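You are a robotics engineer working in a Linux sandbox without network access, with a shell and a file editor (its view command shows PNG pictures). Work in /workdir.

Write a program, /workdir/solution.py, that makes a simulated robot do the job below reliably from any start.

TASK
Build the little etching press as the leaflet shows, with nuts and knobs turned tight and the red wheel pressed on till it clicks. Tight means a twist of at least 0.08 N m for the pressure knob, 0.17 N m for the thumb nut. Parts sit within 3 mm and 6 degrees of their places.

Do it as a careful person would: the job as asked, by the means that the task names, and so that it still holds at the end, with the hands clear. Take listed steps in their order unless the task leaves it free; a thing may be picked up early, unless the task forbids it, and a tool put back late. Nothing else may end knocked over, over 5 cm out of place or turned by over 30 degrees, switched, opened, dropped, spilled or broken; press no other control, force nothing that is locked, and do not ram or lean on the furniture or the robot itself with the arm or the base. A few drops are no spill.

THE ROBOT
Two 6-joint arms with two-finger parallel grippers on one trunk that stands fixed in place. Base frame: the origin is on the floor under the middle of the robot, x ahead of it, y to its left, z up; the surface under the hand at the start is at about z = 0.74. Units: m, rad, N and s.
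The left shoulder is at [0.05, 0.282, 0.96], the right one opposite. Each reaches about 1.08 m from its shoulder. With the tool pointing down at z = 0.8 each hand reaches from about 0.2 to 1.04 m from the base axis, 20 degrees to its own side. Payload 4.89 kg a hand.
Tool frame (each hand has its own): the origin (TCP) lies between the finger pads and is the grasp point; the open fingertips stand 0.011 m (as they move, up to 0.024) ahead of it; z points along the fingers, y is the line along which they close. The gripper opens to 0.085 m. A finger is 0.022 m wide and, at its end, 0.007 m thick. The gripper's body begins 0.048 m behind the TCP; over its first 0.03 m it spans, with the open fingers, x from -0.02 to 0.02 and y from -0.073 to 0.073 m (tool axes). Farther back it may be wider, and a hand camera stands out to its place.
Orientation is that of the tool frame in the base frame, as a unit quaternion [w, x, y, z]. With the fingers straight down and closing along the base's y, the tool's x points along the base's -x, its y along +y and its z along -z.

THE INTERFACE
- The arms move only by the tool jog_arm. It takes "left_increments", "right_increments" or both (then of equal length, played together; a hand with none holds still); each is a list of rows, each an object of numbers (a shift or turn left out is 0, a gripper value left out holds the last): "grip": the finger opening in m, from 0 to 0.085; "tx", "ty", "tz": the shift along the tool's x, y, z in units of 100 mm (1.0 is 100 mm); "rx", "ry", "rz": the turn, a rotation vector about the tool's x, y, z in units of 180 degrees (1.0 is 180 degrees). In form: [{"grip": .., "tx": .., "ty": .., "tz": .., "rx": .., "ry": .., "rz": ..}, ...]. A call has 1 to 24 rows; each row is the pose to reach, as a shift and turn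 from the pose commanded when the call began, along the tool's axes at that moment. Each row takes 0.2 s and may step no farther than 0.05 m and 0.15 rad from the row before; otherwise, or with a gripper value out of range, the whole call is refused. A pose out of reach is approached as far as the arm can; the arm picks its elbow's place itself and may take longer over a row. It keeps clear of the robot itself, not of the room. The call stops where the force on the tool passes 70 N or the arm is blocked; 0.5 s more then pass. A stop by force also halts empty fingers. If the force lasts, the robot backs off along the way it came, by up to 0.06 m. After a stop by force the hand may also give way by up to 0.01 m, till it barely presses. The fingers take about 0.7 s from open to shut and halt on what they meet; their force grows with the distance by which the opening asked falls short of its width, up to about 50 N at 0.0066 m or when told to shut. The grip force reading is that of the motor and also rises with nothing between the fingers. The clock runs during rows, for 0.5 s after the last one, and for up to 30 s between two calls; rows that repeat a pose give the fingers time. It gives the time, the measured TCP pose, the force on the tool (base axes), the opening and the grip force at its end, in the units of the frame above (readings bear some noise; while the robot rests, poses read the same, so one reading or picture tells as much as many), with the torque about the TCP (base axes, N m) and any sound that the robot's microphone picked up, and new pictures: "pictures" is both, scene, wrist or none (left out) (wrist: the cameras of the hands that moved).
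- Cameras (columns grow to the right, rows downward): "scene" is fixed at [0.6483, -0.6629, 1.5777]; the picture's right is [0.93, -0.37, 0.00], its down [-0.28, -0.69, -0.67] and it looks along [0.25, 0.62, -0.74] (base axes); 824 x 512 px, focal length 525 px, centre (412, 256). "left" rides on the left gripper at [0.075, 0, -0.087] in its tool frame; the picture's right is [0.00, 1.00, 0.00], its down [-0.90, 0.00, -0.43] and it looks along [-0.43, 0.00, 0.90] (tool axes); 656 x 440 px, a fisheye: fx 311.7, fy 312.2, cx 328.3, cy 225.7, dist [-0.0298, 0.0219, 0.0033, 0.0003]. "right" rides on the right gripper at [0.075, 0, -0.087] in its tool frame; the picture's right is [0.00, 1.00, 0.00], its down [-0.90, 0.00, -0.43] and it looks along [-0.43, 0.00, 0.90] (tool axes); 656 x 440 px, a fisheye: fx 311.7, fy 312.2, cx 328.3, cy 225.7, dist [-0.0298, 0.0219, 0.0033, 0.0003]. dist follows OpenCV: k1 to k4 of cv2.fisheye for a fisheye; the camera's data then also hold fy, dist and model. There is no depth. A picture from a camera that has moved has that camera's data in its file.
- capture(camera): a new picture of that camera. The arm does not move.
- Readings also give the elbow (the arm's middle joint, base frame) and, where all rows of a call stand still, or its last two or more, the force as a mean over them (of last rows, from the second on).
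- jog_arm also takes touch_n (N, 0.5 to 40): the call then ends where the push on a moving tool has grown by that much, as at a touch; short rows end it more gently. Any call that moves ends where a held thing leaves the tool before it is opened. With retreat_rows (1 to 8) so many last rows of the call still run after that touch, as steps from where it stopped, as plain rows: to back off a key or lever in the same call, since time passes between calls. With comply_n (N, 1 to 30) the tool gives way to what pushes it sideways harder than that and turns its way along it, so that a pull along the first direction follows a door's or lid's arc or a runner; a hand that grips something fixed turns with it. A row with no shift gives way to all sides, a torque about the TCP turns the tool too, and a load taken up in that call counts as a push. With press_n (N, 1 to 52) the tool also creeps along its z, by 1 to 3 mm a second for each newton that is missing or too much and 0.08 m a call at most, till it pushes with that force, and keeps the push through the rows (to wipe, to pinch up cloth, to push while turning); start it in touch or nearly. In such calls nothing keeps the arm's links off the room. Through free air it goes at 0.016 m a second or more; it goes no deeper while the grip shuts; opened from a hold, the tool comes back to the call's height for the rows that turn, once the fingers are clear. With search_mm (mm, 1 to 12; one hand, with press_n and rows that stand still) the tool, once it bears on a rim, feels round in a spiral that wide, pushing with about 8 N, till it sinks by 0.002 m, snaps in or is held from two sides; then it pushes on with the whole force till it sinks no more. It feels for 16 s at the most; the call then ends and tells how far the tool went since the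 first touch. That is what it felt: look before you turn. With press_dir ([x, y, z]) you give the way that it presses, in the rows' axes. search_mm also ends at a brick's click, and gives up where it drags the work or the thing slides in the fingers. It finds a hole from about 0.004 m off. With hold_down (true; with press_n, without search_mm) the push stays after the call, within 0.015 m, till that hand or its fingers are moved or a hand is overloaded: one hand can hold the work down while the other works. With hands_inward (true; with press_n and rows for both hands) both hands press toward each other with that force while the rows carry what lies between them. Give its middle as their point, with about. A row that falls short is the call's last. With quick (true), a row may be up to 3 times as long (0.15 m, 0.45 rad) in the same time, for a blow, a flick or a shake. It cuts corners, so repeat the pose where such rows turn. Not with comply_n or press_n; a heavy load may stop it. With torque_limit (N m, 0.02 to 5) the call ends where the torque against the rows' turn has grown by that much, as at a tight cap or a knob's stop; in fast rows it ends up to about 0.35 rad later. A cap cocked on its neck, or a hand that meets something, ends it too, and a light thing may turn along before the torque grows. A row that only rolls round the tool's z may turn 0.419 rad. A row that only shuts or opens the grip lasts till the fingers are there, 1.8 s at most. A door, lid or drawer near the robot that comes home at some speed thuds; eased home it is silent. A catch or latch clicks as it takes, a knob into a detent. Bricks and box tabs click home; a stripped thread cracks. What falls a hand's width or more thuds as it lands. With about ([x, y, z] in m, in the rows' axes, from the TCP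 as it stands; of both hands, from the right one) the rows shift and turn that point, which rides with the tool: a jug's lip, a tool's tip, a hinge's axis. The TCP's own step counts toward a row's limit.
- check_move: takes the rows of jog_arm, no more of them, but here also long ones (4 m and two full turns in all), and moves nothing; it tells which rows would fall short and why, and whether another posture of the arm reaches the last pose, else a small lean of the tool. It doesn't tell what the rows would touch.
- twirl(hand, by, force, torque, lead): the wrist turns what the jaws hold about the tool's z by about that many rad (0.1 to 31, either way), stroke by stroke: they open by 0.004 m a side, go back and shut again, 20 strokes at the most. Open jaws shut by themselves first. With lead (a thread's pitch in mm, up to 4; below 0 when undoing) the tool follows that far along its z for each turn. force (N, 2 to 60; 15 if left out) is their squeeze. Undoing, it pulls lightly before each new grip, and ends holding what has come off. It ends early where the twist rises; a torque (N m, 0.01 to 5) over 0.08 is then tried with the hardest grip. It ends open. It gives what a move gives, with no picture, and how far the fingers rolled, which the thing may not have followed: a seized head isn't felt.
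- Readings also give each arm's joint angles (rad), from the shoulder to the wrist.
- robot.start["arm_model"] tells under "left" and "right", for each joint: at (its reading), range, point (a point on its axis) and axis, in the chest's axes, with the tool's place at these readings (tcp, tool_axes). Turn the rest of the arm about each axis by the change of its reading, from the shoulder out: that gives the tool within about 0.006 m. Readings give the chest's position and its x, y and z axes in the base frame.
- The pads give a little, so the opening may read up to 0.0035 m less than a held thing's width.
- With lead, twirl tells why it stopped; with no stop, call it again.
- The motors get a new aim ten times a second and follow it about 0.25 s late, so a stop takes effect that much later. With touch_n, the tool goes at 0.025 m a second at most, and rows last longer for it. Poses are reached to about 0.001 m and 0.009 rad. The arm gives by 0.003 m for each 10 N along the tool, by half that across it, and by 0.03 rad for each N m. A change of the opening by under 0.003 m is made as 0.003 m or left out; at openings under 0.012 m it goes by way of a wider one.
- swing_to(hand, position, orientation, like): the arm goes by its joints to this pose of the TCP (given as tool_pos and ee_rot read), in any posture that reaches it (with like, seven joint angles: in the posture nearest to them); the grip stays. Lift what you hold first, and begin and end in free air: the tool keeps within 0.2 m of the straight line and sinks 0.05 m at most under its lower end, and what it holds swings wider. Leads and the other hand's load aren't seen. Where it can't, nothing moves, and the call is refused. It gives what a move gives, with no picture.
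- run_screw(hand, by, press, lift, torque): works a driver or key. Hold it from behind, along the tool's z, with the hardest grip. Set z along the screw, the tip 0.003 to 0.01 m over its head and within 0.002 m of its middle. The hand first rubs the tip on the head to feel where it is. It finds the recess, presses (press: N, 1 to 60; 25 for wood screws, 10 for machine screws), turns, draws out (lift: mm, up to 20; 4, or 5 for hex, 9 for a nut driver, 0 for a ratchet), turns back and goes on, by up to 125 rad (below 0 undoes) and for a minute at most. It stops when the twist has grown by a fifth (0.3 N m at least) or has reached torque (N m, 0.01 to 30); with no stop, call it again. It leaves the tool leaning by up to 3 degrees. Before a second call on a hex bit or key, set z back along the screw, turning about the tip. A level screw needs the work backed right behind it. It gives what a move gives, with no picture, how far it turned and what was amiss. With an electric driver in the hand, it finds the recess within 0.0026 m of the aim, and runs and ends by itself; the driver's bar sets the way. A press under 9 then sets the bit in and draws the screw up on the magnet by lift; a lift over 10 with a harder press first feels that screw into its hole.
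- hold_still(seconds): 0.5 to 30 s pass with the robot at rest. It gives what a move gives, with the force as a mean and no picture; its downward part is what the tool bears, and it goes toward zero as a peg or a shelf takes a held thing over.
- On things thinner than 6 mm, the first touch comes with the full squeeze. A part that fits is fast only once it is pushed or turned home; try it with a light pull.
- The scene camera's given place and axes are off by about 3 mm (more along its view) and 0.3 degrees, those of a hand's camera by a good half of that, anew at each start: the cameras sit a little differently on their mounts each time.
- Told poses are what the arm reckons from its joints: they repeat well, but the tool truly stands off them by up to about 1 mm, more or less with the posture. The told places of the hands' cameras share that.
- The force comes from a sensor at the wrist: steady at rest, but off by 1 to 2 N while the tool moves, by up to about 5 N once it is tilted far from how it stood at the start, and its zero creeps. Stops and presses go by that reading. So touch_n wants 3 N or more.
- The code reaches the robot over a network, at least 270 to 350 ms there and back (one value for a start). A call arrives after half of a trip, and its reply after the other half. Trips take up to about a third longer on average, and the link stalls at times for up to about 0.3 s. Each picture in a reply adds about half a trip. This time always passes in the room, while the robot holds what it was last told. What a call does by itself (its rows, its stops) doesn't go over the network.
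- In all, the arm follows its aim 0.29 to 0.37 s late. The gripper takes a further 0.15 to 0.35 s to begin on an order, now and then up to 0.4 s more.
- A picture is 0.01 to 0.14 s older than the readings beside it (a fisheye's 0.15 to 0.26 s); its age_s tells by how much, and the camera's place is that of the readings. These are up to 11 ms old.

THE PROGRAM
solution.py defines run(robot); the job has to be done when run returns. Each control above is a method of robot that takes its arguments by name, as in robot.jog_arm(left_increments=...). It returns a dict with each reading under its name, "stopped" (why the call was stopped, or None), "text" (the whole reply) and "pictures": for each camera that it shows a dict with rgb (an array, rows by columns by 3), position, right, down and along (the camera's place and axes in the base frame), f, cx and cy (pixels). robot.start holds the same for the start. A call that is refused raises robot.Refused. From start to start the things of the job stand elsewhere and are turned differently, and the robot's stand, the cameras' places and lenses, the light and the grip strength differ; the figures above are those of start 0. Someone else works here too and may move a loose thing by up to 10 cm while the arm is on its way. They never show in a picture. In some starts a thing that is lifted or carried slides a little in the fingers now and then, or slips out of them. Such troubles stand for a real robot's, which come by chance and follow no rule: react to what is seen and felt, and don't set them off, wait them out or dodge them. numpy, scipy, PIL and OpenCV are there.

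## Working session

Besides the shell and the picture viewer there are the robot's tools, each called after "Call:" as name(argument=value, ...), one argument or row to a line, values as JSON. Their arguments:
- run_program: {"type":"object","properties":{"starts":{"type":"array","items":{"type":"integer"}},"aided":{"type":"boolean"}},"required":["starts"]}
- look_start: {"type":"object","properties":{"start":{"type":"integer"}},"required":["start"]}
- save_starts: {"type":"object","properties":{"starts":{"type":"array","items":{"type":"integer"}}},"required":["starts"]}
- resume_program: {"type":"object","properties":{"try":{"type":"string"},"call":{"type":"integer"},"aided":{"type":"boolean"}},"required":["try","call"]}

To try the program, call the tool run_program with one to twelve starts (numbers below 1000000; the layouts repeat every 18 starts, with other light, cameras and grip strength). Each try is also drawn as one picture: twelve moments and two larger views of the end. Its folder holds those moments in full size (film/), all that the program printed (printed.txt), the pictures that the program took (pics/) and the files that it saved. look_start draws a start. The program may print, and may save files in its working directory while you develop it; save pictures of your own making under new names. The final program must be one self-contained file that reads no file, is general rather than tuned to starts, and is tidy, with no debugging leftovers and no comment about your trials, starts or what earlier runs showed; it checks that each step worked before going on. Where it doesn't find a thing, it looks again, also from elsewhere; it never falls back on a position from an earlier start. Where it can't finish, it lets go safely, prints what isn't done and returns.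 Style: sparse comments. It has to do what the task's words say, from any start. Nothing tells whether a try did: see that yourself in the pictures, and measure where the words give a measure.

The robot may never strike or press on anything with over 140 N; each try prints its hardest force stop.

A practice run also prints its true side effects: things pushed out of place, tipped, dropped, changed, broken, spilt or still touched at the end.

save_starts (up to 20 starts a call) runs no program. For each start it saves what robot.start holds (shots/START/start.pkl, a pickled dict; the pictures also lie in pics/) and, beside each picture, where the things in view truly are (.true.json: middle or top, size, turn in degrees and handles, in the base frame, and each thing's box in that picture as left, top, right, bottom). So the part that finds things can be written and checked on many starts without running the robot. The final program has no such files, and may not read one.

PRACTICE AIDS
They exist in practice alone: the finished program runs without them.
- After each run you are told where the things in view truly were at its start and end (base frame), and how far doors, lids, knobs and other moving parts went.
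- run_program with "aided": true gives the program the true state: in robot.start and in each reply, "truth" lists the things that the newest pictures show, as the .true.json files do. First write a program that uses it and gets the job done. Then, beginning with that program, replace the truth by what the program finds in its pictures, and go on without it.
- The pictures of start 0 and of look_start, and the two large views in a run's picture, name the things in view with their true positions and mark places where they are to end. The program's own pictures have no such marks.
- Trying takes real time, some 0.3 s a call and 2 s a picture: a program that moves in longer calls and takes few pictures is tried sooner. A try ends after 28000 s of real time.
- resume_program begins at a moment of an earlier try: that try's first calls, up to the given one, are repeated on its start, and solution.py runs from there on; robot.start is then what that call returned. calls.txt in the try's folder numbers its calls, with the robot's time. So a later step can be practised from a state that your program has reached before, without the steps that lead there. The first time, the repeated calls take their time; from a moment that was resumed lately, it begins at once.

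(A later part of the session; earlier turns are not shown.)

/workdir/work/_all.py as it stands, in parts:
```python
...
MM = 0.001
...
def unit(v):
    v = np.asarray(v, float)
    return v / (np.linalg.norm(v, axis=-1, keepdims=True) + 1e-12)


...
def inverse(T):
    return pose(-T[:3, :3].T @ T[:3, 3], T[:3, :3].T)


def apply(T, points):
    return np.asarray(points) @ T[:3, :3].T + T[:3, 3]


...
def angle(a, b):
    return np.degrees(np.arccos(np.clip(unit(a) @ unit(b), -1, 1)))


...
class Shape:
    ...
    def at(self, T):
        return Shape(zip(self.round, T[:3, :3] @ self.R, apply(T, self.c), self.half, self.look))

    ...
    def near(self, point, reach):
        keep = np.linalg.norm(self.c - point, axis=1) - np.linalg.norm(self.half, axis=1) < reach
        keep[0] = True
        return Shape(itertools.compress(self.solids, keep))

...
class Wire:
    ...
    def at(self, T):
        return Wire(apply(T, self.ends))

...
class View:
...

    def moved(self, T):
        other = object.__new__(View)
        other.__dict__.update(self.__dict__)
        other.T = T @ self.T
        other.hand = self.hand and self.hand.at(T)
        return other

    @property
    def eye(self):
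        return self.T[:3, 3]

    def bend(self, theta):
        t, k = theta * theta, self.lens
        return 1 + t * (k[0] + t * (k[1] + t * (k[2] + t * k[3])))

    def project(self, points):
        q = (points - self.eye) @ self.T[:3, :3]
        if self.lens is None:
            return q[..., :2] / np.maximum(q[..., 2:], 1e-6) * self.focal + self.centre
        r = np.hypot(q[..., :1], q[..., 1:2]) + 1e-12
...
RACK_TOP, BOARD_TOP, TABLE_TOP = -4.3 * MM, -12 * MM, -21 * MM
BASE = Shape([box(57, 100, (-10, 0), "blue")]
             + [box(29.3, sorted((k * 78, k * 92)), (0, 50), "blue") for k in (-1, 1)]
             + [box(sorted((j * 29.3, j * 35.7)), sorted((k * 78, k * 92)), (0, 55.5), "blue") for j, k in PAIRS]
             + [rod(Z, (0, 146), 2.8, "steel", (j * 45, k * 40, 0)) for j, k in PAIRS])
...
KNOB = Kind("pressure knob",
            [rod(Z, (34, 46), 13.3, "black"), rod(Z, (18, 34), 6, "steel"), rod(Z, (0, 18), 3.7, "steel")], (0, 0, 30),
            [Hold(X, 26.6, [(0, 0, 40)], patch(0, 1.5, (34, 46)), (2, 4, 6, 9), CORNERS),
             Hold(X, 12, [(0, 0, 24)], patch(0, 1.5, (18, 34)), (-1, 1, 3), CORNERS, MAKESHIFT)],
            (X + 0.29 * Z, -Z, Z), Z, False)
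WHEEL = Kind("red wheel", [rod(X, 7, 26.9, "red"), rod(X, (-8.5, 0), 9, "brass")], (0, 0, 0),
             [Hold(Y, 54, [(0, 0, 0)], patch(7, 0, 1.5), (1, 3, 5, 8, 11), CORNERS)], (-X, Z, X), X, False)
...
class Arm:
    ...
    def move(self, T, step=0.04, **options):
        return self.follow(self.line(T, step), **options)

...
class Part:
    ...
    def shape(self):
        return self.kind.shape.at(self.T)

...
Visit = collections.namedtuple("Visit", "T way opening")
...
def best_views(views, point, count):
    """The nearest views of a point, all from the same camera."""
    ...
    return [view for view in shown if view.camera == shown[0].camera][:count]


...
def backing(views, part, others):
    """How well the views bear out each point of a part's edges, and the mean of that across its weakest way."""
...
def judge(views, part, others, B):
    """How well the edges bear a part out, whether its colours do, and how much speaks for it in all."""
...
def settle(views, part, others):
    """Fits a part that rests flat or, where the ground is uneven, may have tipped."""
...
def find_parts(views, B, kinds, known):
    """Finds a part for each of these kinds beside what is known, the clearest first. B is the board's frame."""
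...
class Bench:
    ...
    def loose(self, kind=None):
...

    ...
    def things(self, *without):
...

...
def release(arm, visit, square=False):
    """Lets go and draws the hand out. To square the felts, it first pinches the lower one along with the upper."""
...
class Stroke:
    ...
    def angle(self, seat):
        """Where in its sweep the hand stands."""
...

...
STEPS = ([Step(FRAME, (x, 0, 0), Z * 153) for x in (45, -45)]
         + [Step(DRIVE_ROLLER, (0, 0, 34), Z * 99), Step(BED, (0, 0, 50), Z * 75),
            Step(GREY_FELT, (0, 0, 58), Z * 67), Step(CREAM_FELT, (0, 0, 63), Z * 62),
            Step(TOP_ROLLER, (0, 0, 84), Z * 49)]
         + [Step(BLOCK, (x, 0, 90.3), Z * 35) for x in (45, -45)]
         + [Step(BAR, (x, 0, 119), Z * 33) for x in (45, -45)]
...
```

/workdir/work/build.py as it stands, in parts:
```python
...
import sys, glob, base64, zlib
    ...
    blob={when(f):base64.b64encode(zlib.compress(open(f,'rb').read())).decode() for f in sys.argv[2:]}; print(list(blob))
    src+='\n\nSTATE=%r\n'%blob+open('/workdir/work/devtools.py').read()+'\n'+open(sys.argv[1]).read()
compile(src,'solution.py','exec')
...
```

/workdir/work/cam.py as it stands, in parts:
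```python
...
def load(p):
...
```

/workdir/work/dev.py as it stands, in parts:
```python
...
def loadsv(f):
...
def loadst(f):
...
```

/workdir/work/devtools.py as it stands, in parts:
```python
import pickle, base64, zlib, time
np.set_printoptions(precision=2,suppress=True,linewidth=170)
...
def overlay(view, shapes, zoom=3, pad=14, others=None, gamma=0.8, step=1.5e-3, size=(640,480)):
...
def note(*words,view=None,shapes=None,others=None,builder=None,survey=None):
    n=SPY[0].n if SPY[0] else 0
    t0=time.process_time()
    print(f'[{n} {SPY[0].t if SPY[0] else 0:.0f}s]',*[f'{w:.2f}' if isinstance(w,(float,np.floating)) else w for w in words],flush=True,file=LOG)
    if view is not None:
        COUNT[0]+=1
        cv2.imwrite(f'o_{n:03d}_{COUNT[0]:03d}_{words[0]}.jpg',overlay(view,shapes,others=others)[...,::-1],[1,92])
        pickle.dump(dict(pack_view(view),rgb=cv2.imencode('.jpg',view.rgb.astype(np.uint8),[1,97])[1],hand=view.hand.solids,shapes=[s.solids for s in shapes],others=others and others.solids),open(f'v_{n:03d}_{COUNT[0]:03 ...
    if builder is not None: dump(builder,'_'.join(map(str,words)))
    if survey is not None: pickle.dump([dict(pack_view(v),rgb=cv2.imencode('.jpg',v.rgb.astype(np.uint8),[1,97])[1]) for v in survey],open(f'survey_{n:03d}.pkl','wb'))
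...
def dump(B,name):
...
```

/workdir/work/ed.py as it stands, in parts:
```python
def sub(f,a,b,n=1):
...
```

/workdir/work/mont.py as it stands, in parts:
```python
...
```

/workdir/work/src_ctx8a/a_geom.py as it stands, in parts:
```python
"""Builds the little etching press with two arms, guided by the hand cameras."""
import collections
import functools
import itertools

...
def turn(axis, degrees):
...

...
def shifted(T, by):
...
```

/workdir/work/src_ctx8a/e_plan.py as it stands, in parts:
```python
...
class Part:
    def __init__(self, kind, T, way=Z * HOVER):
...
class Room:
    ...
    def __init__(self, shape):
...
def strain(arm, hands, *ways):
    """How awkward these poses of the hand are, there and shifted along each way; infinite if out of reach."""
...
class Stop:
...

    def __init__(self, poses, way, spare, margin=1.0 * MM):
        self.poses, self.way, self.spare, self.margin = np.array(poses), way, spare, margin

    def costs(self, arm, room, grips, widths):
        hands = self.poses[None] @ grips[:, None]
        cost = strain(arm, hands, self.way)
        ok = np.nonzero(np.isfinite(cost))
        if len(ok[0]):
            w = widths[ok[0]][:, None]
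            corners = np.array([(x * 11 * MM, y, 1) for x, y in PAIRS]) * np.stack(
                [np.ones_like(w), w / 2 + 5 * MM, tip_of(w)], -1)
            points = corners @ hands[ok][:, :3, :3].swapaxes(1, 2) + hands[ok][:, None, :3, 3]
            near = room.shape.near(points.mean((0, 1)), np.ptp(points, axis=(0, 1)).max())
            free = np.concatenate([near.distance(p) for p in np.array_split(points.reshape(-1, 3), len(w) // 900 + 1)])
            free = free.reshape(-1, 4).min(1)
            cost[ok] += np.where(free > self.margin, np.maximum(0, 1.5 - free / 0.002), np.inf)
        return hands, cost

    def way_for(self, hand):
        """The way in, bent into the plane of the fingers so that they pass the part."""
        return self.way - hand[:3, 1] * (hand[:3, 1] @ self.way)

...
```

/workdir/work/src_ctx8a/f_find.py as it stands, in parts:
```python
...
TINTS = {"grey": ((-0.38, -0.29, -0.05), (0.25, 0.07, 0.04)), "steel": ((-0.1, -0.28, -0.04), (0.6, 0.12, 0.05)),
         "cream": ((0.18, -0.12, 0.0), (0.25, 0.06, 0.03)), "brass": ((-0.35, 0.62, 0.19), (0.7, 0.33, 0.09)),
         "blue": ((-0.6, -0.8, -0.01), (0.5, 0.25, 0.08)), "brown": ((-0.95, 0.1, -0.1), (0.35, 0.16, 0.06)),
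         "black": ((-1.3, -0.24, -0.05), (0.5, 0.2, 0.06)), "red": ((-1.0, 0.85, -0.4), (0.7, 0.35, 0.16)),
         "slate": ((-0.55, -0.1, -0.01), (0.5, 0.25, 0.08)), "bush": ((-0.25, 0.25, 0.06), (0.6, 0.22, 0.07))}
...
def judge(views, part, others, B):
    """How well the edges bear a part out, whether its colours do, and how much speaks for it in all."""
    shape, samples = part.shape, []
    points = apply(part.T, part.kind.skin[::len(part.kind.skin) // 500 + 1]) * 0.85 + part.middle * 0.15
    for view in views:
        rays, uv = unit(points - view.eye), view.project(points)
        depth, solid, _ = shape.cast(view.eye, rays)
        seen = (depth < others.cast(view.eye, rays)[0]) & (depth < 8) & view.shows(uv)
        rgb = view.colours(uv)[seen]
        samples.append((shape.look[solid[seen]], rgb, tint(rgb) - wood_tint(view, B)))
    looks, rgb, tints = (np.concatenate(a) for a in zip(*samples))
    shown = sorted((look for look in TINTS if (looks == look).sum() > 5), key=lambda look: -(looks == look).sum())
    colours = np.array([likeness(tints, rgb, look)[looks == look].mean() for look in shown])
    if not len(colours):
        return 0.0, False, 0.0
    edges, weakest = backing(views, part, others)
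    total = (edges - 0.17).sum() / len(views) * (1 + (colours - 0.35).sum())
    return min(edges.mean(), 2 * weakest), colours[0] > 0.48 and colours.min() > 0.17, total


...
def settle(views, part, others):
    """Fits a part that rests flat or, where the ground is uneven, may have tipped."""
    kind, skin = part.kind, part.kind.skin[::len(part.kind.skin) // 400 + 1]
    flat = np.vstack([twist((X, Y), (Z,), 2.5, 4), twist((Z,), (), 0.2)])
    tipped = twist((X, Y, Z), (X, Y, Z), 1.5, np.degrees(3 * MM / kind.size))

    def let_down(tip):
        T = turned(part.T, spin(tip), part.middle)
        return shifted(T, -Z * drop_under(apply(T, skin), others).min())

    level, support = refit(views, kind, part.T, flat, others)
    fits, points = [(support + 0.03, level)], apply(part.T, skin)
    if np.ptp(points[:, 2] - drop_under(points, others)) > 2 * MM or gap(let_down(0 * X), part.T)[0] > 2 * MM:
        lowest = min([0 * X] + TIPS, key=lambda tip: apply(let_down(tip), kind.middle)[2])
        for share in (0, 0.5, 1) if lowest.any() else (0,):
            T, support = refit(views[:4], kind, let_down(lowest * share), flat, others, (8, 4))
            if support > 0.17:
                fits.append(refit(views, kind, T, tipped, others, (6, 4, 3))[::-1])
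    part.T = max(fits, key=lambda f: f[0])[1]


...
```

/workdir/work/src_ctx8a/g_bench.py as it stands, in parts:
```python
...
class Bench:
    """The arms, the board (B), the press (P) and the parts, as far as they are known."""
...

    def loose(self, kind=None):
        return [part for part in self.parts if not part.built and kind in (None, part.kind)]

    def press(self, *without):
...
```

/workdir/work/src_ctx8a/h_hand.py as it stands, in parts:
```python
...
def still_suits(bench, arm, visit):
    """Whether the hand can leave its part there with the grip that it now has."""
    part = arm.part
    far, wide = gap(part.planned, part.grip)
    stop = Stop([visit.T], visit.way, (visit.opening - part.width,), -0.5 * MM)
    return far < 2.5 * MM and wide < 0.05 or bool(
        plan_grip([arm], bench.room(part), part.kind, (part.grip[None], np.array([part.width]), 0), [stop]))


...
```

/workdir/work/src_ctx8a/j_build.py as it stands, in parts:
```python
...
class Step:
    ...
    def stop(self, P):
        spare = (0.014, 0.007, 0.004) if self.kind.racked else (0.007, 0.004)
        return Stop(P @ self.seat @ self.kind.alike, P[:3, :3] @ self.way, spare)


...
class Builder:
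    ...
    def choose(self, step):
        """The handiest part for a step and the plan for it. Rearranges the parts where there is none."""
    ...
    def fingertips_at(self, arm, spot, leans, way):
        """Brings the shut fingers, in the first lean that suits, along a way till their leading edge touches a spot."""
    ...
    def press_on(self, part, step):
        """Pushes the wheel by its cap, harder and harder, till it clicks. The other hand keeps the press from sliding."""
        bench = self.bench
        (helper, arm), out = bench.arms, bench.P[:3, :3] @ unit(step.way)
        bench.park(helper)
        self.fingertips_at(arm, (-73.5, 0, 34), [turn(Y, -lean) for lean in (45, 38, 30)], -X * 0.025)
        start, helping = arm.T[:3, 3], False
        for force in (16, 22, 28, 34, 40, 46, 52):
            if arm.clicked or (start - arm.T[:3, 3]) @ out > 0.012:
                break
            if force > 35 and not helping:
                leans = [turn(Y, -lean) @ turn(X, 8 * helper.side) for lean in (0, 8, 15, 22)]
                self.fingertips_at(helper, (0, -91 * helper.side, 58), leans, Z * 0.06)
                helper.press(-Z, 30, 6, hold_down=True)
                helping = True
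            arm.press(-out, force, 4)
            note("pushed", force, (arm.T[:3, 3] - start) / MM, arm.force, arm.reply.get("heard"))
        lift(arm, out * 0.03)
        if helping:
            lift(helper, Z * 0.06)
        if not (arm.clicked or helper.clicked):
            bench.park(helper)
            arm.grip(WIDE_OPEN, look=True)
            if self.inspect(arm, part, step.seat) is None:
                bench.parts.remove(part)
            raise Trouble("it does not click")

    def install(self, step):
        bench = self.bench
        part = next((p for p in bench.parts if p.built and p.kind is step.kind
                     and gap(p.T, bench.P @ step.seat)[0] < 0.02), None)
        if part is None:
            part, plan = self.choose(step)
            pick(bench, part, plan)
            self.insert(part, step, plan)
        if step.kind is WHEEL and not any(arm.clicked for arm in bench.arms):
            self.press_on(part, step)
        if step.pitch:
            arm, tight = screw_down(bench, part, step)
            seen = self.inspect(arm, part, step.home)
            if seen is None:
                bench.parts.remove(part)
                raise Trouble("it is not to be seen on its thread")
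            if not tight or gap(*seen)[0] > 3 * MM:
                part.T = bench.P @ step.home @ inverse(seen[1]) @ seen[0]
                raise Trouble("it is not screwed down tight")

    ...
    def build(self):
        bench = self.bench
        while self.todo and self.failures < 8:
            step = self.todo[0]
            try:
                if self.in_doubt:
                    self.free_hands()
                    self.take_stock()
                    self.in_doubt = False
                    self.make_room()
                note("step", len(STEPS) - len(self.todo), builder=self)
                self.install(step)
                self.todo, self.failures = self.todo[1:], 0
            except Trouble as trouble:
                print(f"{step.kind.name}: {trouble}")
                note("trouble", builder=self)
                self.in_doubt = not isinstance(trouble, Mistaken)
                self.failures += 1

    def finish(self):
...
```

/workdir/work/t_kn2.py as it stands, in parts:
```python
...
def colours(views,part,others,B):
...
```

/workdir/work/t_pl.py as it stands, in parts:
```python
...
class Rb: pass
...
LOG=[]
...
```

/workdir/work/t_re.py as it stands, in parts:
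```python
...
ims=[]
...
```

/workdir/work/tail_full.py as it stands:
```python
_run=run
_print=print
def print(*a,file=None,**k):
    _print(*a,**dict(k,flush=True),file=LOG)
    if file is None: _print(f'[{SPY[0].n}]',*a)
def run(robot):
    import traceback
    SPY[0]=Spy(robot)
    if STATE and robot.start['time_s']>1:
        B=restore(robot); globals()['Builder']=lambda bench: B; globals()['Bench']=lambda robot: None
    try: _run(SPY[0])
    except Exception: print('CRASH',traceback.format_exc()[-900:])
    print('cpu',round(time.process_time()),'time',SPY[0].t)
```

```bash
cd /workdir/work; export OMP_NUM_THREADS=1 OPENBLAS_NUM_THREADS=1; cat > t_g.py <<'E'
from t_kn2 import *
run='036_start106'
b=loadst(f'/workdir/runs/{run}/st_*_step_0.pkl'); ims=[]
for n in (20,40,60):
    sv=loadsv(f'/workdir/runs/{run}/survey_{n:03d}.pkl')
    for p in b.loose():
        if p.kind.racked:
            views=best_views(sv,p.middle,6); o=b.things(p).near(p.middle,0.2); q=Part(p.kind,p.T); settle(views,q,o)
            print(n,p.kind.name,np.round(judge(views,p,o,b.B),2),np.round(judge(views,q,o,b.B),2),(q.T-p.T)[:3,3]*1e3,colours(views,p,o,b.B),[round(backing([v],q,o)[0].mean(),2) for v in views])
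    ims.append(overlay(views[0],[p.shape for p in b.loose() if p.kind.racked],pad=25,size=(600,440),others=None))
W=np.zeros((440,1800,3),np.uint8)
for k,im in enumerate(ims): W[:im.shape[0],k*600:k*600+im.shape[1]]=im[:440,:600]
Image.fromarray(W).save('/tmp/m.png')
E
python3 t_g.py; python3 t_re.py 036_start106 20 'st_*_step_0.pkl' bed grey
```

```text
20 cream felt [  0.71   1.   357.35] [  0.73   1.   372.15] [ 0.31 -0.08 -0.2 ] [('cream', 2508, 0.97, array([ 0.28, -0.12, -0.  ], dtype=float32))] [np.float64(0.77), np.float64(0.77), np.float64(0.79), np.float64(0.64), np.float64(0.76), np.float64(0.65)]
20 press bed [  0.58   1.   325.06] [  0.59   1.   334.86] [ 0.46 -0.07 -0.26] [('brown', 2286, 0.94, array([-0.84,  0.11, -0.11], dtype=float32))] [np.float64(0.58), np.float64(0.52), np.float64(0.52), np.float64(0.68), np.float64(0.68), np.float64(0.58)]
20 grey felt [  0.43   1.   169.88] [  0.45   1.   182.69] [ 0.51 -0.12 -0.13] [('grey', 2508, 0.93, array([-0.22, -0.3 , -0.05], dtype=float32))] [np.float64(0.49), np.float64(0.45), np.float64(0.42), np.float64(0.4), np.float64(0.41), np.float64(0.56)]
40 cream felt [  0.63   1.   309.84] [  0.69   1.   351.98] [ 0.61  0.02 -0.15] [('cream', 2508, 1.0, array([ 0.19, -0.12, -0.  ], dtype=float32))] [np.float64(0.81), np.float64(0.78), np.float64(0.69), np.float64(0.66), np.float64(0.64), np.float64(0.59)]
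40 press bed [  0.55   1.   293.21] [  0.6    1.   336.09] [ 1.07  0.14 -0.27] [('brown', 2555, 0.95, array([-0.91,  0.13, -0.11], dtype=float32))] [np.float64(0.55), np.float64(0.53), np.float64(0.67), np.float64(0.61), np.float64(0.6), np.float64(0.67)]
40 grey felt [  0.35   1.   118.55] [  0.41   1.   156.64] [ 0.94 -0.23 -0.  ] [('grey', 2318, 0.99, array([-0.33, -0.3 , -0.05], dtype=float32))] [np.float64(0.5), np.float64(0.39), np.float64(0.41), np.float64(0.37), np.float64(0.48), np.float64(0.32)]
60 cream felt [  0.72   1.   362.11] [  0.72   1.   361.97] [0.   0.   0.01] [('cream', 2504, 0.97, array([ 0.29, -0.13, -0.  ], dtype=float32))] [np.float64(0.77), np.float64(0.78), np.float64(0.79), np.float64(0.62), np.float64(0.62), np.float64(0.74)]
60 press bed [  0.61   1.   325.87] [  0.61   1.   326.03] [ 0.07  0.01 -0.12] [('brown', 2488, 0.89, array([-0.79,  0.12, -0.11], dtype=float32))] [np.float64(0.55), np.float64(0.54), np.float64(0.66), np.float64(0.67), np.float64(0.58), np.float64(0.68)]
60 grey felt [  0.45   1.   172.99] [  0.45   1.   174.11] [-0.03  0.01  0.16] [('grey', 2491, 0.9, array([-0.21, -0.31, -0.05], dtype=float32))] [np.float64(0.48), np.float64(0.45), np.float64(0.41), np.float64(0.37), np.float64(0.46), np.float64(0.53)]
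found press bed 0.45 0.58 [ 23.12 269.11  -1.38] 0.00
found grey felt 0.35 0.44 [-65.82 268.98  -2.77] 0.00
26s [(array([866.86, 229.91, 759.84]), np.int64(0), np.float64(0.0)), (array([777.93, 229.68, 758.45]), np.int64(0), np.float64(0.0))]
```

```bash
cd /workdir/work; export OMP_NUM_THREADS=1 OPENBLAS_NUM_THREADS=1; cat > t_g2.py <<'E'
from dev import *
import _all
run='036_start106'
b=loadst(f'/workdir/runs/{run}/st_*_step_0.pkl'); sv=loadsv(f'/workdir/runs/{run}/survey_020.pkl')
j=_all.judge
def J(views,part,others,B):
    r=j(views,part,others,B); m=apply(inverse(B),part.middle)*1e3
    if m[1]>150 and m[0]<80 and (part.kind.racked or r[1] and r[2]>60): print('   ',part.kind.name,part.side_up,m,np.round(r,2),round(np.degrees(np.arctan2(*(inverse(B)@part.T)[1::-1,0]))),round(angle(part.T[:3,2],Z),1))
    return r
_all.judge=J
F=find_parts(sv,b.B,[s.kind for s in STEPS],BASE.at(b.B))
E
python3 t_g2.py
```

```text
    press bed 0 [ 23.72 269.08  -2.46] [  0.6    1.   344.32] 0 0.9
    press bed 0 [ 22.36 220.12  -0.52] [  0.14   1.   142.76] 0 0.0
    grey felt 0 [-65.94 268.95  -2.2 ] [  0.43   1.   165.7 ] 0 0.0
    grey felt 0 [-65.9  320.29  -1.95] [ 0.29  1.   62.98] -180 0.0
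    cream felt 0 [-150.93  269.28   -2.21] [  0.72   1.   367.96] 0 0.0
    cream felt 0 [-150.86  319.65   -2.04] [  0.46   1.   164.86] -180 0.0
found cream felt 0.45 0.72 [-150.93  269.28   -2.21] 0.00
found side frame 0.45 0.63 [106.08 334.34  44.84] 0.00
found bridge bar 0.45 0.59 [ -21.8  -316.72   -6.08] 0.00
found side frame 0.45 0.53 [106.42 199.2   44.7 ] 0.00
found bridge bar 0.45 0.54 [-141.01   89.19   -6.39] 0.00
found pressure knob 0.45 0.51 [-209.54 -255.06   -3.02] 61.19
found red wheel 0.45 0.58 [  81.5  -330.5    14.64] 0.00
found thumb nut 0.45 0.63 [-109.73  -41.9    -3.79] 0.00
found thumb nut 0.45 0.59 [-101.42 -273.75   -4.01] 0.00
found thumb nut 0.45 0.58 [-150.57 -113.01   -3.87] 0.00
found thumb nut 0.45 0.56 [-186.28 -349.92   -4.09] 0.00
found pressure knob 0.45 0.60 [-154.08 -289.77   18.3 ] 0.00
    grey felt 0 [-28.04 215.11  -1.8 ] [  0.14   0.   -11.83] 89 0.0
    grey felt 0 [-28.32 321.26  -1.79] [  0.13   0.   -14.39] 88 0.0
found grey felt 0.35 0.43 [-65.94 268.95  -2.2 ] 0.00
found drive roller 0.35 0.36 [  70.21 -171.6     3.93] 0.00
found bearing block 0.35 0.42 [ -48.42 -200.74   -0.26] 0.00
found bearing block 0.35 0.41 [  34.31 -348.78   -0.28] 0.00
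found top roller 0.30 0.32 [  69.81 -241.51    3.96] 0.00
```

```bash
cd /workdir/work; export OMP_NUM_THREADS=1 OPENBLAS_NUM_THREADS=1; python3 - <<'E'
from ed import *
sub('src/f_find.py','fits, points = [(support + 0.03, level)], apply(part.T, skin)','fits, points = [(support + (0.1 if kind.racked else 0.03), level)], apply(part.T, skin)')
sub('src/f_find.py','''    shown = sorted((look for look in TINTS if (looks == look).sum() > 5), key=lambda look: -(looks == look).sum())
''','''    least = max(5, 0.1 * len(looks) * (part.kind is KNOB))  # in its holder, a knob's shank is hidden
    shown = sorted((look for look in TINTS if (looks == look).sum() > least), key=lambda look: -(looks == look).sum())
''')
sub('src/h_hand.py','np.array([part.width]), 0), [stop]))','np.array([part.width]), np.zeros(1)), [stop]))')
sub('src/e_plan.py','''    def __init__(self, poses, way, spare, margin=1.0 * MM):
        self.poses, self.way, self.spare, self.margin = np.array(poses), way, spare, margin
''','''    def __init__(self, poses, way, spare, margin=1.0 * MM, guided=False):
        self.poses, self.way, self.spare, self.margin, self.guided = np.array(poses), way, spare, margin, guided
''')
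sub('src/e_plan.py','''        cost = strain(arm, hands, self.way)
''','''        cost = strain(arm, hands, self.way)
        if self.guided:
            cost[np.abs(hands[..., :3, 1] @ unit(self.way)) > 0.02] = np.inf
''')
sub('src/e_plan.py','''        """The way in, bent into the plane of the fingers so that they pass the part."""
''','''        """The way in, bent into the plane of the fingers so that they pass the part. A guided way lies in it anyway."""
''')
sub('src/j_build.py','P[:3, :3] @ self.way, spare)','P[:3, :3] @ self.way, spare, guided=True)')
E
python3 t_g2.py | grep -i 'bed\|grey'; python3 t_kn.py 036_start106 'st_610*'; cat t_pl.py
```

```text
    press bed 0 [ 22.78 269.04  -0.81] [  0.57   1.   317.53] 0 0.0
    press bed 0 [ 22.36 220.12  -0.52] [  0.14   1.   142.76] 0 0.0
    grey felt 0 [-65.94 268.95  -2.2 ] [  0.43   1.   165.7 ] 0 0.0
    grey felt 0 [-65.9  320.29  -1.95] [ 0.29  1.   62.98] -180 0.0
found press bed 0.45 0.57 [ 22.78 269.04  -0.81] 0.00
found grey felt 0.35 0.43 [-65.94 268.95  -2.2 ] 0.00
_020.pkl [ 0.6   1.   55.27] [ 0.61  1.   57.24] [0.16 0.07 0.24] 0.0
_040.pkl [ 0.62  1.   53.84] [ 0.64  1.   55.6 ] [-0.15  0.04  0.21] 0.0
_060.pkl [ 0.62  1.   60.67] [ 0.66  1.   66.6 ] [ 0.05 -0.46  0.15] 0.0
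_550.pkl [ 0.65  1.   61.1 ] [ 0.66  1.   63.07] [-0.16  0.15  0.22] 0.0
_570.pkl [ 0.61  1.   61.75] [ 0.62  1.   63.18] [0.12 0.05 0.17] 0.0
_590.pkl [ 0.64  1.   59.63] [ 0.64  1.   60.13] [ 0.01 -0.03  0.12] 0.0
_610.pkl [ 0.61  1.   58.64] [ 0.62  1.   60.6 ] [-0.02  0.02  0.29] 0.0
from dev import *
import _all
ALL=[FRAME,DRIVE_ROLLER,TOP_ROLLER,BED,GREY_FELT,CREAM_FELT,BLOCK,BAR,NUT,KNOB,WHEEL]
KN={k.name:k for k in ALL}
class Rb: pass
def setup(i):
    rb=Rb(); rb.start=pickle.load(open(f'/workdir/shots/{i%18}/start.pkl','rb')); b=Bench(rb); b.P=b.B=pickle.load(open(f'/tmp/P{i}.pkl','rb'))
    b.parts=[Part(KN[n],T) for n,T in pickle.load(open(f'/tmp/F{i}.pkl','rb'))]; return b
LOG=[]
_all.note=lambda *w,**k: LOG.append(w)
def fake_pick(bench,part,plan):
    arm=plan.arm; part.T=plan.visits[0].T
    drive(bench,arm,shifted(part.T@plan.grip,plan.visits[0].way),plan.visits[0].opening)
    arm.part,part.grip,part.width,arm.width=part,plan.grip,plan.width,plan.width
def drive(bench,arm,goal,opening):
    other=bench.arms[bench.arms[0] is arm]; rest=pose((0.42,-0.56*other.side,1.02),DOWN)
    for a,g,o in ((other,rest,other.opening),(arm,goal,opening)):
        if gap(a.aim,g)[0]<0.001: continue
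        try: LOG.append(('route',len(route(a,bench.room(a.part),g,o,0.04))))
        except Trouble: LOG.append(('NOROUTE',a.name,a.part and a.part.kind.name))
        a.aim=a.T=g; a.q=a.joints_for(g); a.opening=o
def fake_down(bench,arm,visit):
    part=arm.part
    drive(bench,arm,arm.drawn_in(shifted(visit.T@part.grip,visit.way+unit(visit.way)*0.012)),part.width)
    arm.aim=arm.T=shifted(visit.T@part.grip,visit.way); arm.opening=visit.opening
    part.T=visit.T; part.way=visit.way; arm.part=None
Builder.take_stock=lambda s: None
_all.pick=fake_pick; _all.set_down=fake_down
if __name__=='__main__':
  for i in map(int,sys.argv[1:]):
    b=setup(i); B=Builder(b); line=[]; t0=time.time()
    def flush(t):
        for w in LOG:
            if w[0]=='aside' or w[0]=='NOROUTE' or w[0]=='plan' and (w[2]>9 or time.time()-t>12): line.append(' '.join(f'{x:.1f}' if isinstance(x,float) else str(np.round(x) if isinstance(x,(list,np.ndarray)) else x) for x in w)+f' ({time.time()-t:.0f}s)')
        LOG.clear()
    B.make_room(); flush(t0)
    while B.todo:
        st=B.todo[0]; t=time.time()
        try:
            part,plan=B.choose(st); fake_pick(b,part,plan); fake_down(b,plan.arm,plan.visits[1])
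        except Trouble as e:
            part=b.loose(st.kind)[0]; line.append(f'FAIL {st.kind.name} u{angle(part.T[:3,2],Z):.0f} {apply(inverse(b.P),part.middle)*1e3}: {e} ({time.time()-t:.0f}s)')
        part.T=b.P@st.home; part.built=True
        if st.pitch and os.environ.get('STROKE'):
            s=plan_stroke(b.arms,b.room(part),st.kind,part.T)
            line.append(f'stroke {st.home[:2,3]*1e3} '+('NONE' if s is None else f'{s.arm.name} lean {angle(s.grip[:3,2],-Z):.0f} {s.grip[:3,3]*1e3} sweep {s.first-s.last}'))
        flush(t); B.todo=B.todo[1:]
    print(i,b.P[1,3].round(2),f'{time.time()-t0:.0f}s',*['\n    '+l for l in line],flush=True)
```

```bash
cd /workdir; tail -32 runs/036_start101/log.txt | cut -c1-170; grep -n 'snap\|click' runs/036_start101/calls.txt | head; tail -22 runs/036_start101/calls.txt | cut -c1-250
```

```text
[497 1567s] stroke 2.43 26.80 [0.2 0.4 0.4] 0.03 None None
[499 1577s] stroke 1.59 26.80 [ 0.2 -0.1 -0.2] 0.03 None None
[501 1586s] stroke 0.76 26.40 [-0.7  2.6 -0.1] 0.03 None None
[503 1598s] stroke -0.07 26.80 [0.2 0.4 0.1] 0.03 None None
[505 1606s] stroke -0.22 26.80 [0.3 0.  0. ] -0.12 : the torque grew by the amount asked; t None
[508 1612s] tighten 3.00 0.13 [-3.1 -1.   2.2] None
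[509 1614s] tighten 6.50 0.13 [-3.4 -1.3  2.6] None
[510 1615s] tighten 10.00 0.14 [-3.5 -0.8  2.5] None
[511 1616s] tighten 13.50 0.58 [-2.4 -2.2  2.5] None
[512 1618s] let go 0.59 [0.3 0.1 0.3]
[515 1621s] press 0.46 [-0.05  0.17  0.24] [-0.06 -0.19 -0.  ] [ 1.38 -0.36  0.  ]
[515 1621s] inspect 0.40 [ 0.    0.   -0.45] 0.00
[515 1621s] step 17
[515 1621s] plan red wheel 2.89 right [30, 30] [-9.9   0.    5.15] [70, 61]
[517 1633s] hover red wheel 0.72 [ 1.64 -0.57  0.  ] 0.39
[520 1639s] closed 53.60 54.00 [-1.84  0.36  0.07] [-0.8  2.8  0.4]
[522 1650s] held 0.69 0.69 [ 0.27  0.01 -0.87] [-0.01 -1.04 -0.01]
[522 1650s] press 0.58 [-0.32  0.54 -1.38] [ 0.06  0.03 -0.02] [ 1.55 -0.36  0.  ]
[524 1654s] lowered  the force on the tool changed by as muc [0.98 0.06 1.12] [-1.   0.2  0.1] [-0.07 -0.01  0.04]
[527 1657s] press 0.45 [ 0.89  0.16 -0.48] [-0.   -0.01  0.03] [ 1.42 -0.14  0.  ]
[527 1657s] inspect 0.65 [-0.86  0.    0.  ] 0.00
[529 1663s] touched [-0.98 -0.22 -1.04] [-0.9  0.5 -0.2] None
[530 1664s] pushed 16 [0.9 0.5 0.1] [-16.2  -1.    1.2] None
[531 1666s] pushed 22 [1.2 0.7 0.2] [-22.1  -1.4   1.5] None
[532 1668s] pushed 28 [1.3 1.  0.2] [-26.5  -1.4   1.1] None
[533 1670s] pushed 34 [1.6 0.9 0.5] [-32.7  -1.9   1.8] None
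[535 1680s] touched [ 0.49  0.92 -0.17] [-1.2  0.8  2.8] None
[537 1684s] pushed 40 [3.2 1.1 0.6] [-38.7  -4.8   4.1] None
[538 1686s] pushed 46 [3.5 1.1 0.7] [-47.7  -6.1   4.9] None
[539 1688s] pushed 52 [4.1 1.1 1.1] [-49.9  -7.1   5.3] None
The press is built.
cpu 231 time 1707.0
523 1651.6 s jog_arm
524 1653.9 s jog_arm
525 1655.9 s jog_arm
526 1657.3 s jog_arm
527 1657.6 s capture
528 1660.4 s jog_arm
529 1662.7 s jog_arm
530 1664.5 s jog_arm
531 1666.3 s jog_arm
532 1668.1 s jog_arm
533 1669.8 s jog_arm
534 1676.6 s jog_arm
535 1680.3 s jog_arm
536 1682.5 s jog_arm
537 1684.2 s jog_arm
538 1686.0 s jog_arm
539 1687.8 s jog_arm
540 1690.1 s jog_arm
541 1693.0 s jog_arm
542 1698.9 s jog_arm
543 1705.8 s jog_arm
544 1707.0 s jog_arm
```

```bash
cd /workdir; for r in 100 102 104 105 106 107 108 109; do echo $r; grep -h 'pushed\|touched' runs/036_start$r/log.txt | cut -c1-90 | tail -4; done
```

```text
100
[537 1680s] touched [-0.87 -0.28 -0.01] [-0.9 -1.8  3.4] None
[538 1681s] pushed 16 [ 0.9  0.6 -0.1] [-16.7  -3.    3.9] None
[539 1683s] pushed 22 [1.1 1.  0. ] [-23.3  -3.9   4.8] None
[540 1685s] pushed 28 [2.3 0.7 0.7] [-26.2  -3.5   5.1] snap
102
[553 1698s] pushed 16 [0.8 0.9 0.2] [-14.9  -2.7   1.1] None
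[554 1700s] pushed 22 [1.  1.2 0.3] [-21.1  -2.2   1.2] None
[555 1702s] pushed 28 [1.3 1.3 0.4] [-27.2  -3.7   1.9] None
[556 1704s] pushed 34 [2.3 0.7 0.6] [-33.5  -5.3   2.4] snap
104
[483 1538s] touched [-0.62  0.34 -0.2 ] [-2.7  1.4 -0.2] None
[484 1540s] pushed 16 [0.6 0.7 0.2] [-14.7   0.3   0.2] None
[485 1542s] pushed 22 [1.6 0.6 0.6] [-21.7  -1.5   1.4] snap
105
[541 1736s] pushed 16 [ 0.8  0.3 -0.1] [-16.   -1.7   1.4] None
[542 1738s] pushed 22 [ 1.   0.3 -0.1] [-21.5  -1.6   1.9] None
[543 1739s] pushed 28 [ 1.2  0.4 -0.1] [-28.   -3.3   2.8] None
[544 1741s] pushed 34 [2.2 0.  0.3] [-32.6  -3.7   3.4] snap
106
[666 2083s] pushed 16 [ 0.9  1.  -0.1] [-16.3  -2.8   0.6] None
[667 2084s] pushed 22 [ 1.1  0.9 -0.1] [-21.5  -2.1   0.9] None
[668 2086s] pushed 28 [1.3 1.1 0. ] [-25.7  -2.7   1.2] None
[669 2088s] pushed 34 [2.4 1.1 0.2] [-31.9  -4.6   2.2] snap
107
[666 2092s] touched [-0.92 -0.16 -0.17] [ 2.   0.3 -0.1] None
[667 2094s] pushed 16 [ 1.1  0.3 -0.1] [-15.1   0.1   0.5] None
[668 2096s] pushed 22 [1.4 0.5 0.1] [-23.1  -1.1   1.3] None
[669 2097s] pushed 28 [2.1 0.4 0.5] [-26.3  -3.6   1.6] snap
108
[558 1835s] touched [-1.08 -0.2  -0.29] [0.4 1.4 0.5] None
[559 1837s] pushed 16 [0.9 0.6 0.5] [-15.5  -1.6   0.9] None
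[560 1839s] pushed 22 [1.1 0.8 0.6] [-21.   -3.1   1.2] None
[561 1841s] pushed 28 [2.1 0.4 0.8] [-28.3  -4.6   1.5] snap
109
[531 1582s] touched [ 0.11  0.27 -0.54] [-2.1 -0.7  0.9] None
[532 1584s] pushed 16 [0.9 0.2 0.2] [-14.2  -2.8   1.6] None
[533 1586s] pushed 22 [1.3 0.9 0.3] [-20.8  -2.5   1.6] None
[534 1588s] pushed 28 [2.2 0.8 0.7] [-26.6  -3.4   1.9] snap
```

```bash
cd /workdir/work; export OMP_NUM_THREADS=1 OPENBLAS_NUM_THREADS=1; python3 - <<'E'
from ed import *
sub('src/g_bench.py','''    def loose(self, kind=None):''','''    @property
    def clicked(self):
        return any(arm.clicked for arm in self.arms)

    def loose(self, kind=None):''')
sub('src/j_build.py','''            if arm.clicked or (start - arm.T[:3, 3]) @ out > 0.012:
                break
            if force > 35 and not helping:
                leans = [turn(Y, -lean) @ turn(X, 8 * helper.side) for lean in (0, 8, 15, 22)]
                self.fingertips_at(helper, (0, -91 * helper.side, 58), leans, Z * 0.06)
                helper.press(-Z, 30, 6, hold_down=True)
                helping = True
            arm.press''','''            if force > 35 and not (helping or bench.clicked):
                leans = [turn(Y, -lean) @ turn(X, 8 * helper.side) for lean in (0, 8, 15, 22)]
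                self.fingertips_at(helper, (0, -91 * helper.side, 58), leans, Z * 0.06)
                helper.press(-Z, 30, 6, hold_down=True)
                helping = True
            if bench.clicked or (start - arm.T[:3, 3]) @ out > 0.012:
                break
            arm.press''')
sub('src/j_build.py','if not (arm.clicked or helper.clicked):','if not bench.clicked:')
sub('src/j_build.py','if step.kind is WHEEL and not any(arm.clicked for arm in bench.arms):','if step.kind is WHEEL and not bench.clicked:')
sub('src/j_build.py','''            except Trouble as trouble:
                print(f"{step.kind.name}: {trouble}")''','''            except Exception as trouble:
                print(f"{step.kind.name}: {trouble}")''')
sub('src/j_build.py','''        except Trouble as trouble:
            print(f"Clearing the hands: {trouble}")
            for arm in filter(holds, self.bench.arms):
                arm.move(shifted(arm.aim, -Z * (arm.aim[2, 3] - self.bench.B[2, 3] - TABLE_TOP)), touch_n=6)
                release(arm, Visit(None, Z * 0.08, arm.width + 0.008))
''','''        except Exception as trouble:
            print(f"Clearing the hands: {trouble}")
            for arm in filter(holds, self.bench.arms):
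                with contextlib.suppress(Trouble):
                    arm.move(shifted(arm.aim, -Z * (arm.aim[2, 3] - self.bench.B[2, 3] - TABLE_TOP)), touch_n=6)
                    release(arm, Visit(None, Z * 0.08, arm.width + 0.008))
''')
sub('src/a_geom.py','import collections\n','import collections\nimport contextlib\n')
sub('work/devtools.py',"    if builder is not None: dump(","    if words[0]=='trouble' and not isinstance(sys.exc_info()[1],Trouble): print('CRASH',traceback.format_exc()[-900:])\n    if builder is not None: dump(")
sub('work/devtools.py','import pickle, base64, zlib, time','import pickle, base64, zlib, time, sys, traceback')
E
cat > t_103.py <<'E'
from t_pl import *
d=pickle.load(open(glob.glob('/workdir/runs/036_start103/st_108_step_6.pkl')[0],'rb'))
rb=Rb(); rb.start=pickle.load(open(f'/workdir/shots/{103%18}/start.pkl','rb')); b=Bench(rb); s=loadst('/workdir/runs/036_start103/st_108_step_6.pkl'); b.P,b.B,b.parts=s.P,s.B,s.parts
for a,v in zip(b.arms,d['arms']): a.root=v['root']
B=Builder(b); B.todo=STEPS[6:]
part,plan=B.choose(B.todo[0]); print(LOG,[ (v.way, (v.T@plan.grip)[:3,:3]) for v in plan.visits])
E
python3 t_103.py; cp cache/*.pkl /tmp/; python3 -c "import pyflakes; print(pyflakes.__version__)"; (python3 t_pl.py 21 22 23 25 26 27 > /tmp/a.txt &  python3 t_pl.py 28 11 30 31 32 34 > /tmp/b.txt; wait); cat /tmp/a.txt /tmp/b.txt | cut -c1-150
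```

```text
[('plan', 'top roller', np.float64(1.7877938113785927), 'right', [22, 22], array([-0.96,  0.  , 17.22]), [48, 39])] [(array([-0.  , -0.  ,  0.04]), array([[-0.93,  0.01,  0.37],
       [ 0.01,  1.  , -0.  ],
       [-0.37,  0.  , -0.93]])), (array([0.  , 0.  , 0.05]), array([[-0.93, -0.  ,  0.37],
       [-0.  ,  1.  ,  0.  ],
       [-0.37,  0.  , -0.93]]))]
21 0.11 75s 
    aside drive roller 2.0 right [22. 22.] [-150.  130.    4.] 0.0 (18s) 
    plan drive roller 1.3 left [0 0] [ 0.  0. 19.] [48 39] (18s) 
    aside bearing block 5.0 left [45. 45.] [-160.   80.  -12.] 0.0 (5s)
22 0.06 46s
23 -0.04 69s
25 0.06 61s 
    aside thumb nut 5.4 left [30. 60.] [-160.   -0.  -12.] 0.0 (5s)
26 0.11 97s 
    aside drive roller 1.2 right [15. 15.] [-160.   60.    4.] 0.0 (15s) 
    plan drive roller 1.1 left [0 0] [ 0.  0. 19.] [48 39] (15s) 
    aside bearing block 3.6 right [15. 15.] [-160.   70.  -12.] 0.0 (14s) 
    plan bearing block 1.1 left [0 0] [ 0.  0. 36.] [37 28] (14s) 
    aside thumb nut 5.4 left [30. 60.] [-160.    0.  -12.] 0.0 (5s)
27 0.11 69s 
    aside drive roller 1.2 right [15. 15.] [-160.  100.    4.] 0.0 (15s) 
    plan drive roller 1.0 left [0 0] [ 0.  0. 19.] [48 39] (15s) 
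    aside bearing block 5.0 left [45. 45.] [-160.   30.  -12.] 0.0 (8s)
28 0.01 54s
11 -0.04 80s 
    aside bearing block 5.1 right [45. 45.] [-160.   20.  -12.] 0.1 (5s) 
    plan pressure knob 5.7 right [14 75] [  0. -21.  39.] [43 34] (13s)
30 -0.04 67s 
    plan pressure knob 3.3 right [36 38] [ 0. 11. 54.] [43 34] (12s)
31 0.11 81s 
    aside drive roller 1.2 right [15. 15.] [-160.  110.    4.] 0.0 (17s) 
    plan drive roller 1.2 left [0 0] [ 0.  0. 19.] [48 39] (17s) 
    plan bridge bar 3.8 left [22 22] [  0. -57.  29.] [34 25] (15s)
32 0.11 80s 
    aside drive roller 1.2 right [15. 15.] [-160.   90.    4.] 0.0 (15s) 
    plan drive roller 1.1 left [0 0] [ 0.  0. 19.] [48 39] (15s)
34 -0.04 48sTraceback (most recent call last):
  File "<string>", line 1, in <module>
    import pyflakes; print(pyflakes.__version__)
    ^^^^^^^^^^^^^^^
ModuleNotFoundError: No module named 'pyflakes'
```

```bash
cd /workdir/work; python3 build.py tail_full.py; rm -rf src_ctx9a; cp -r ../src src_ctx9a
```

```text
[]
2008 lines
```

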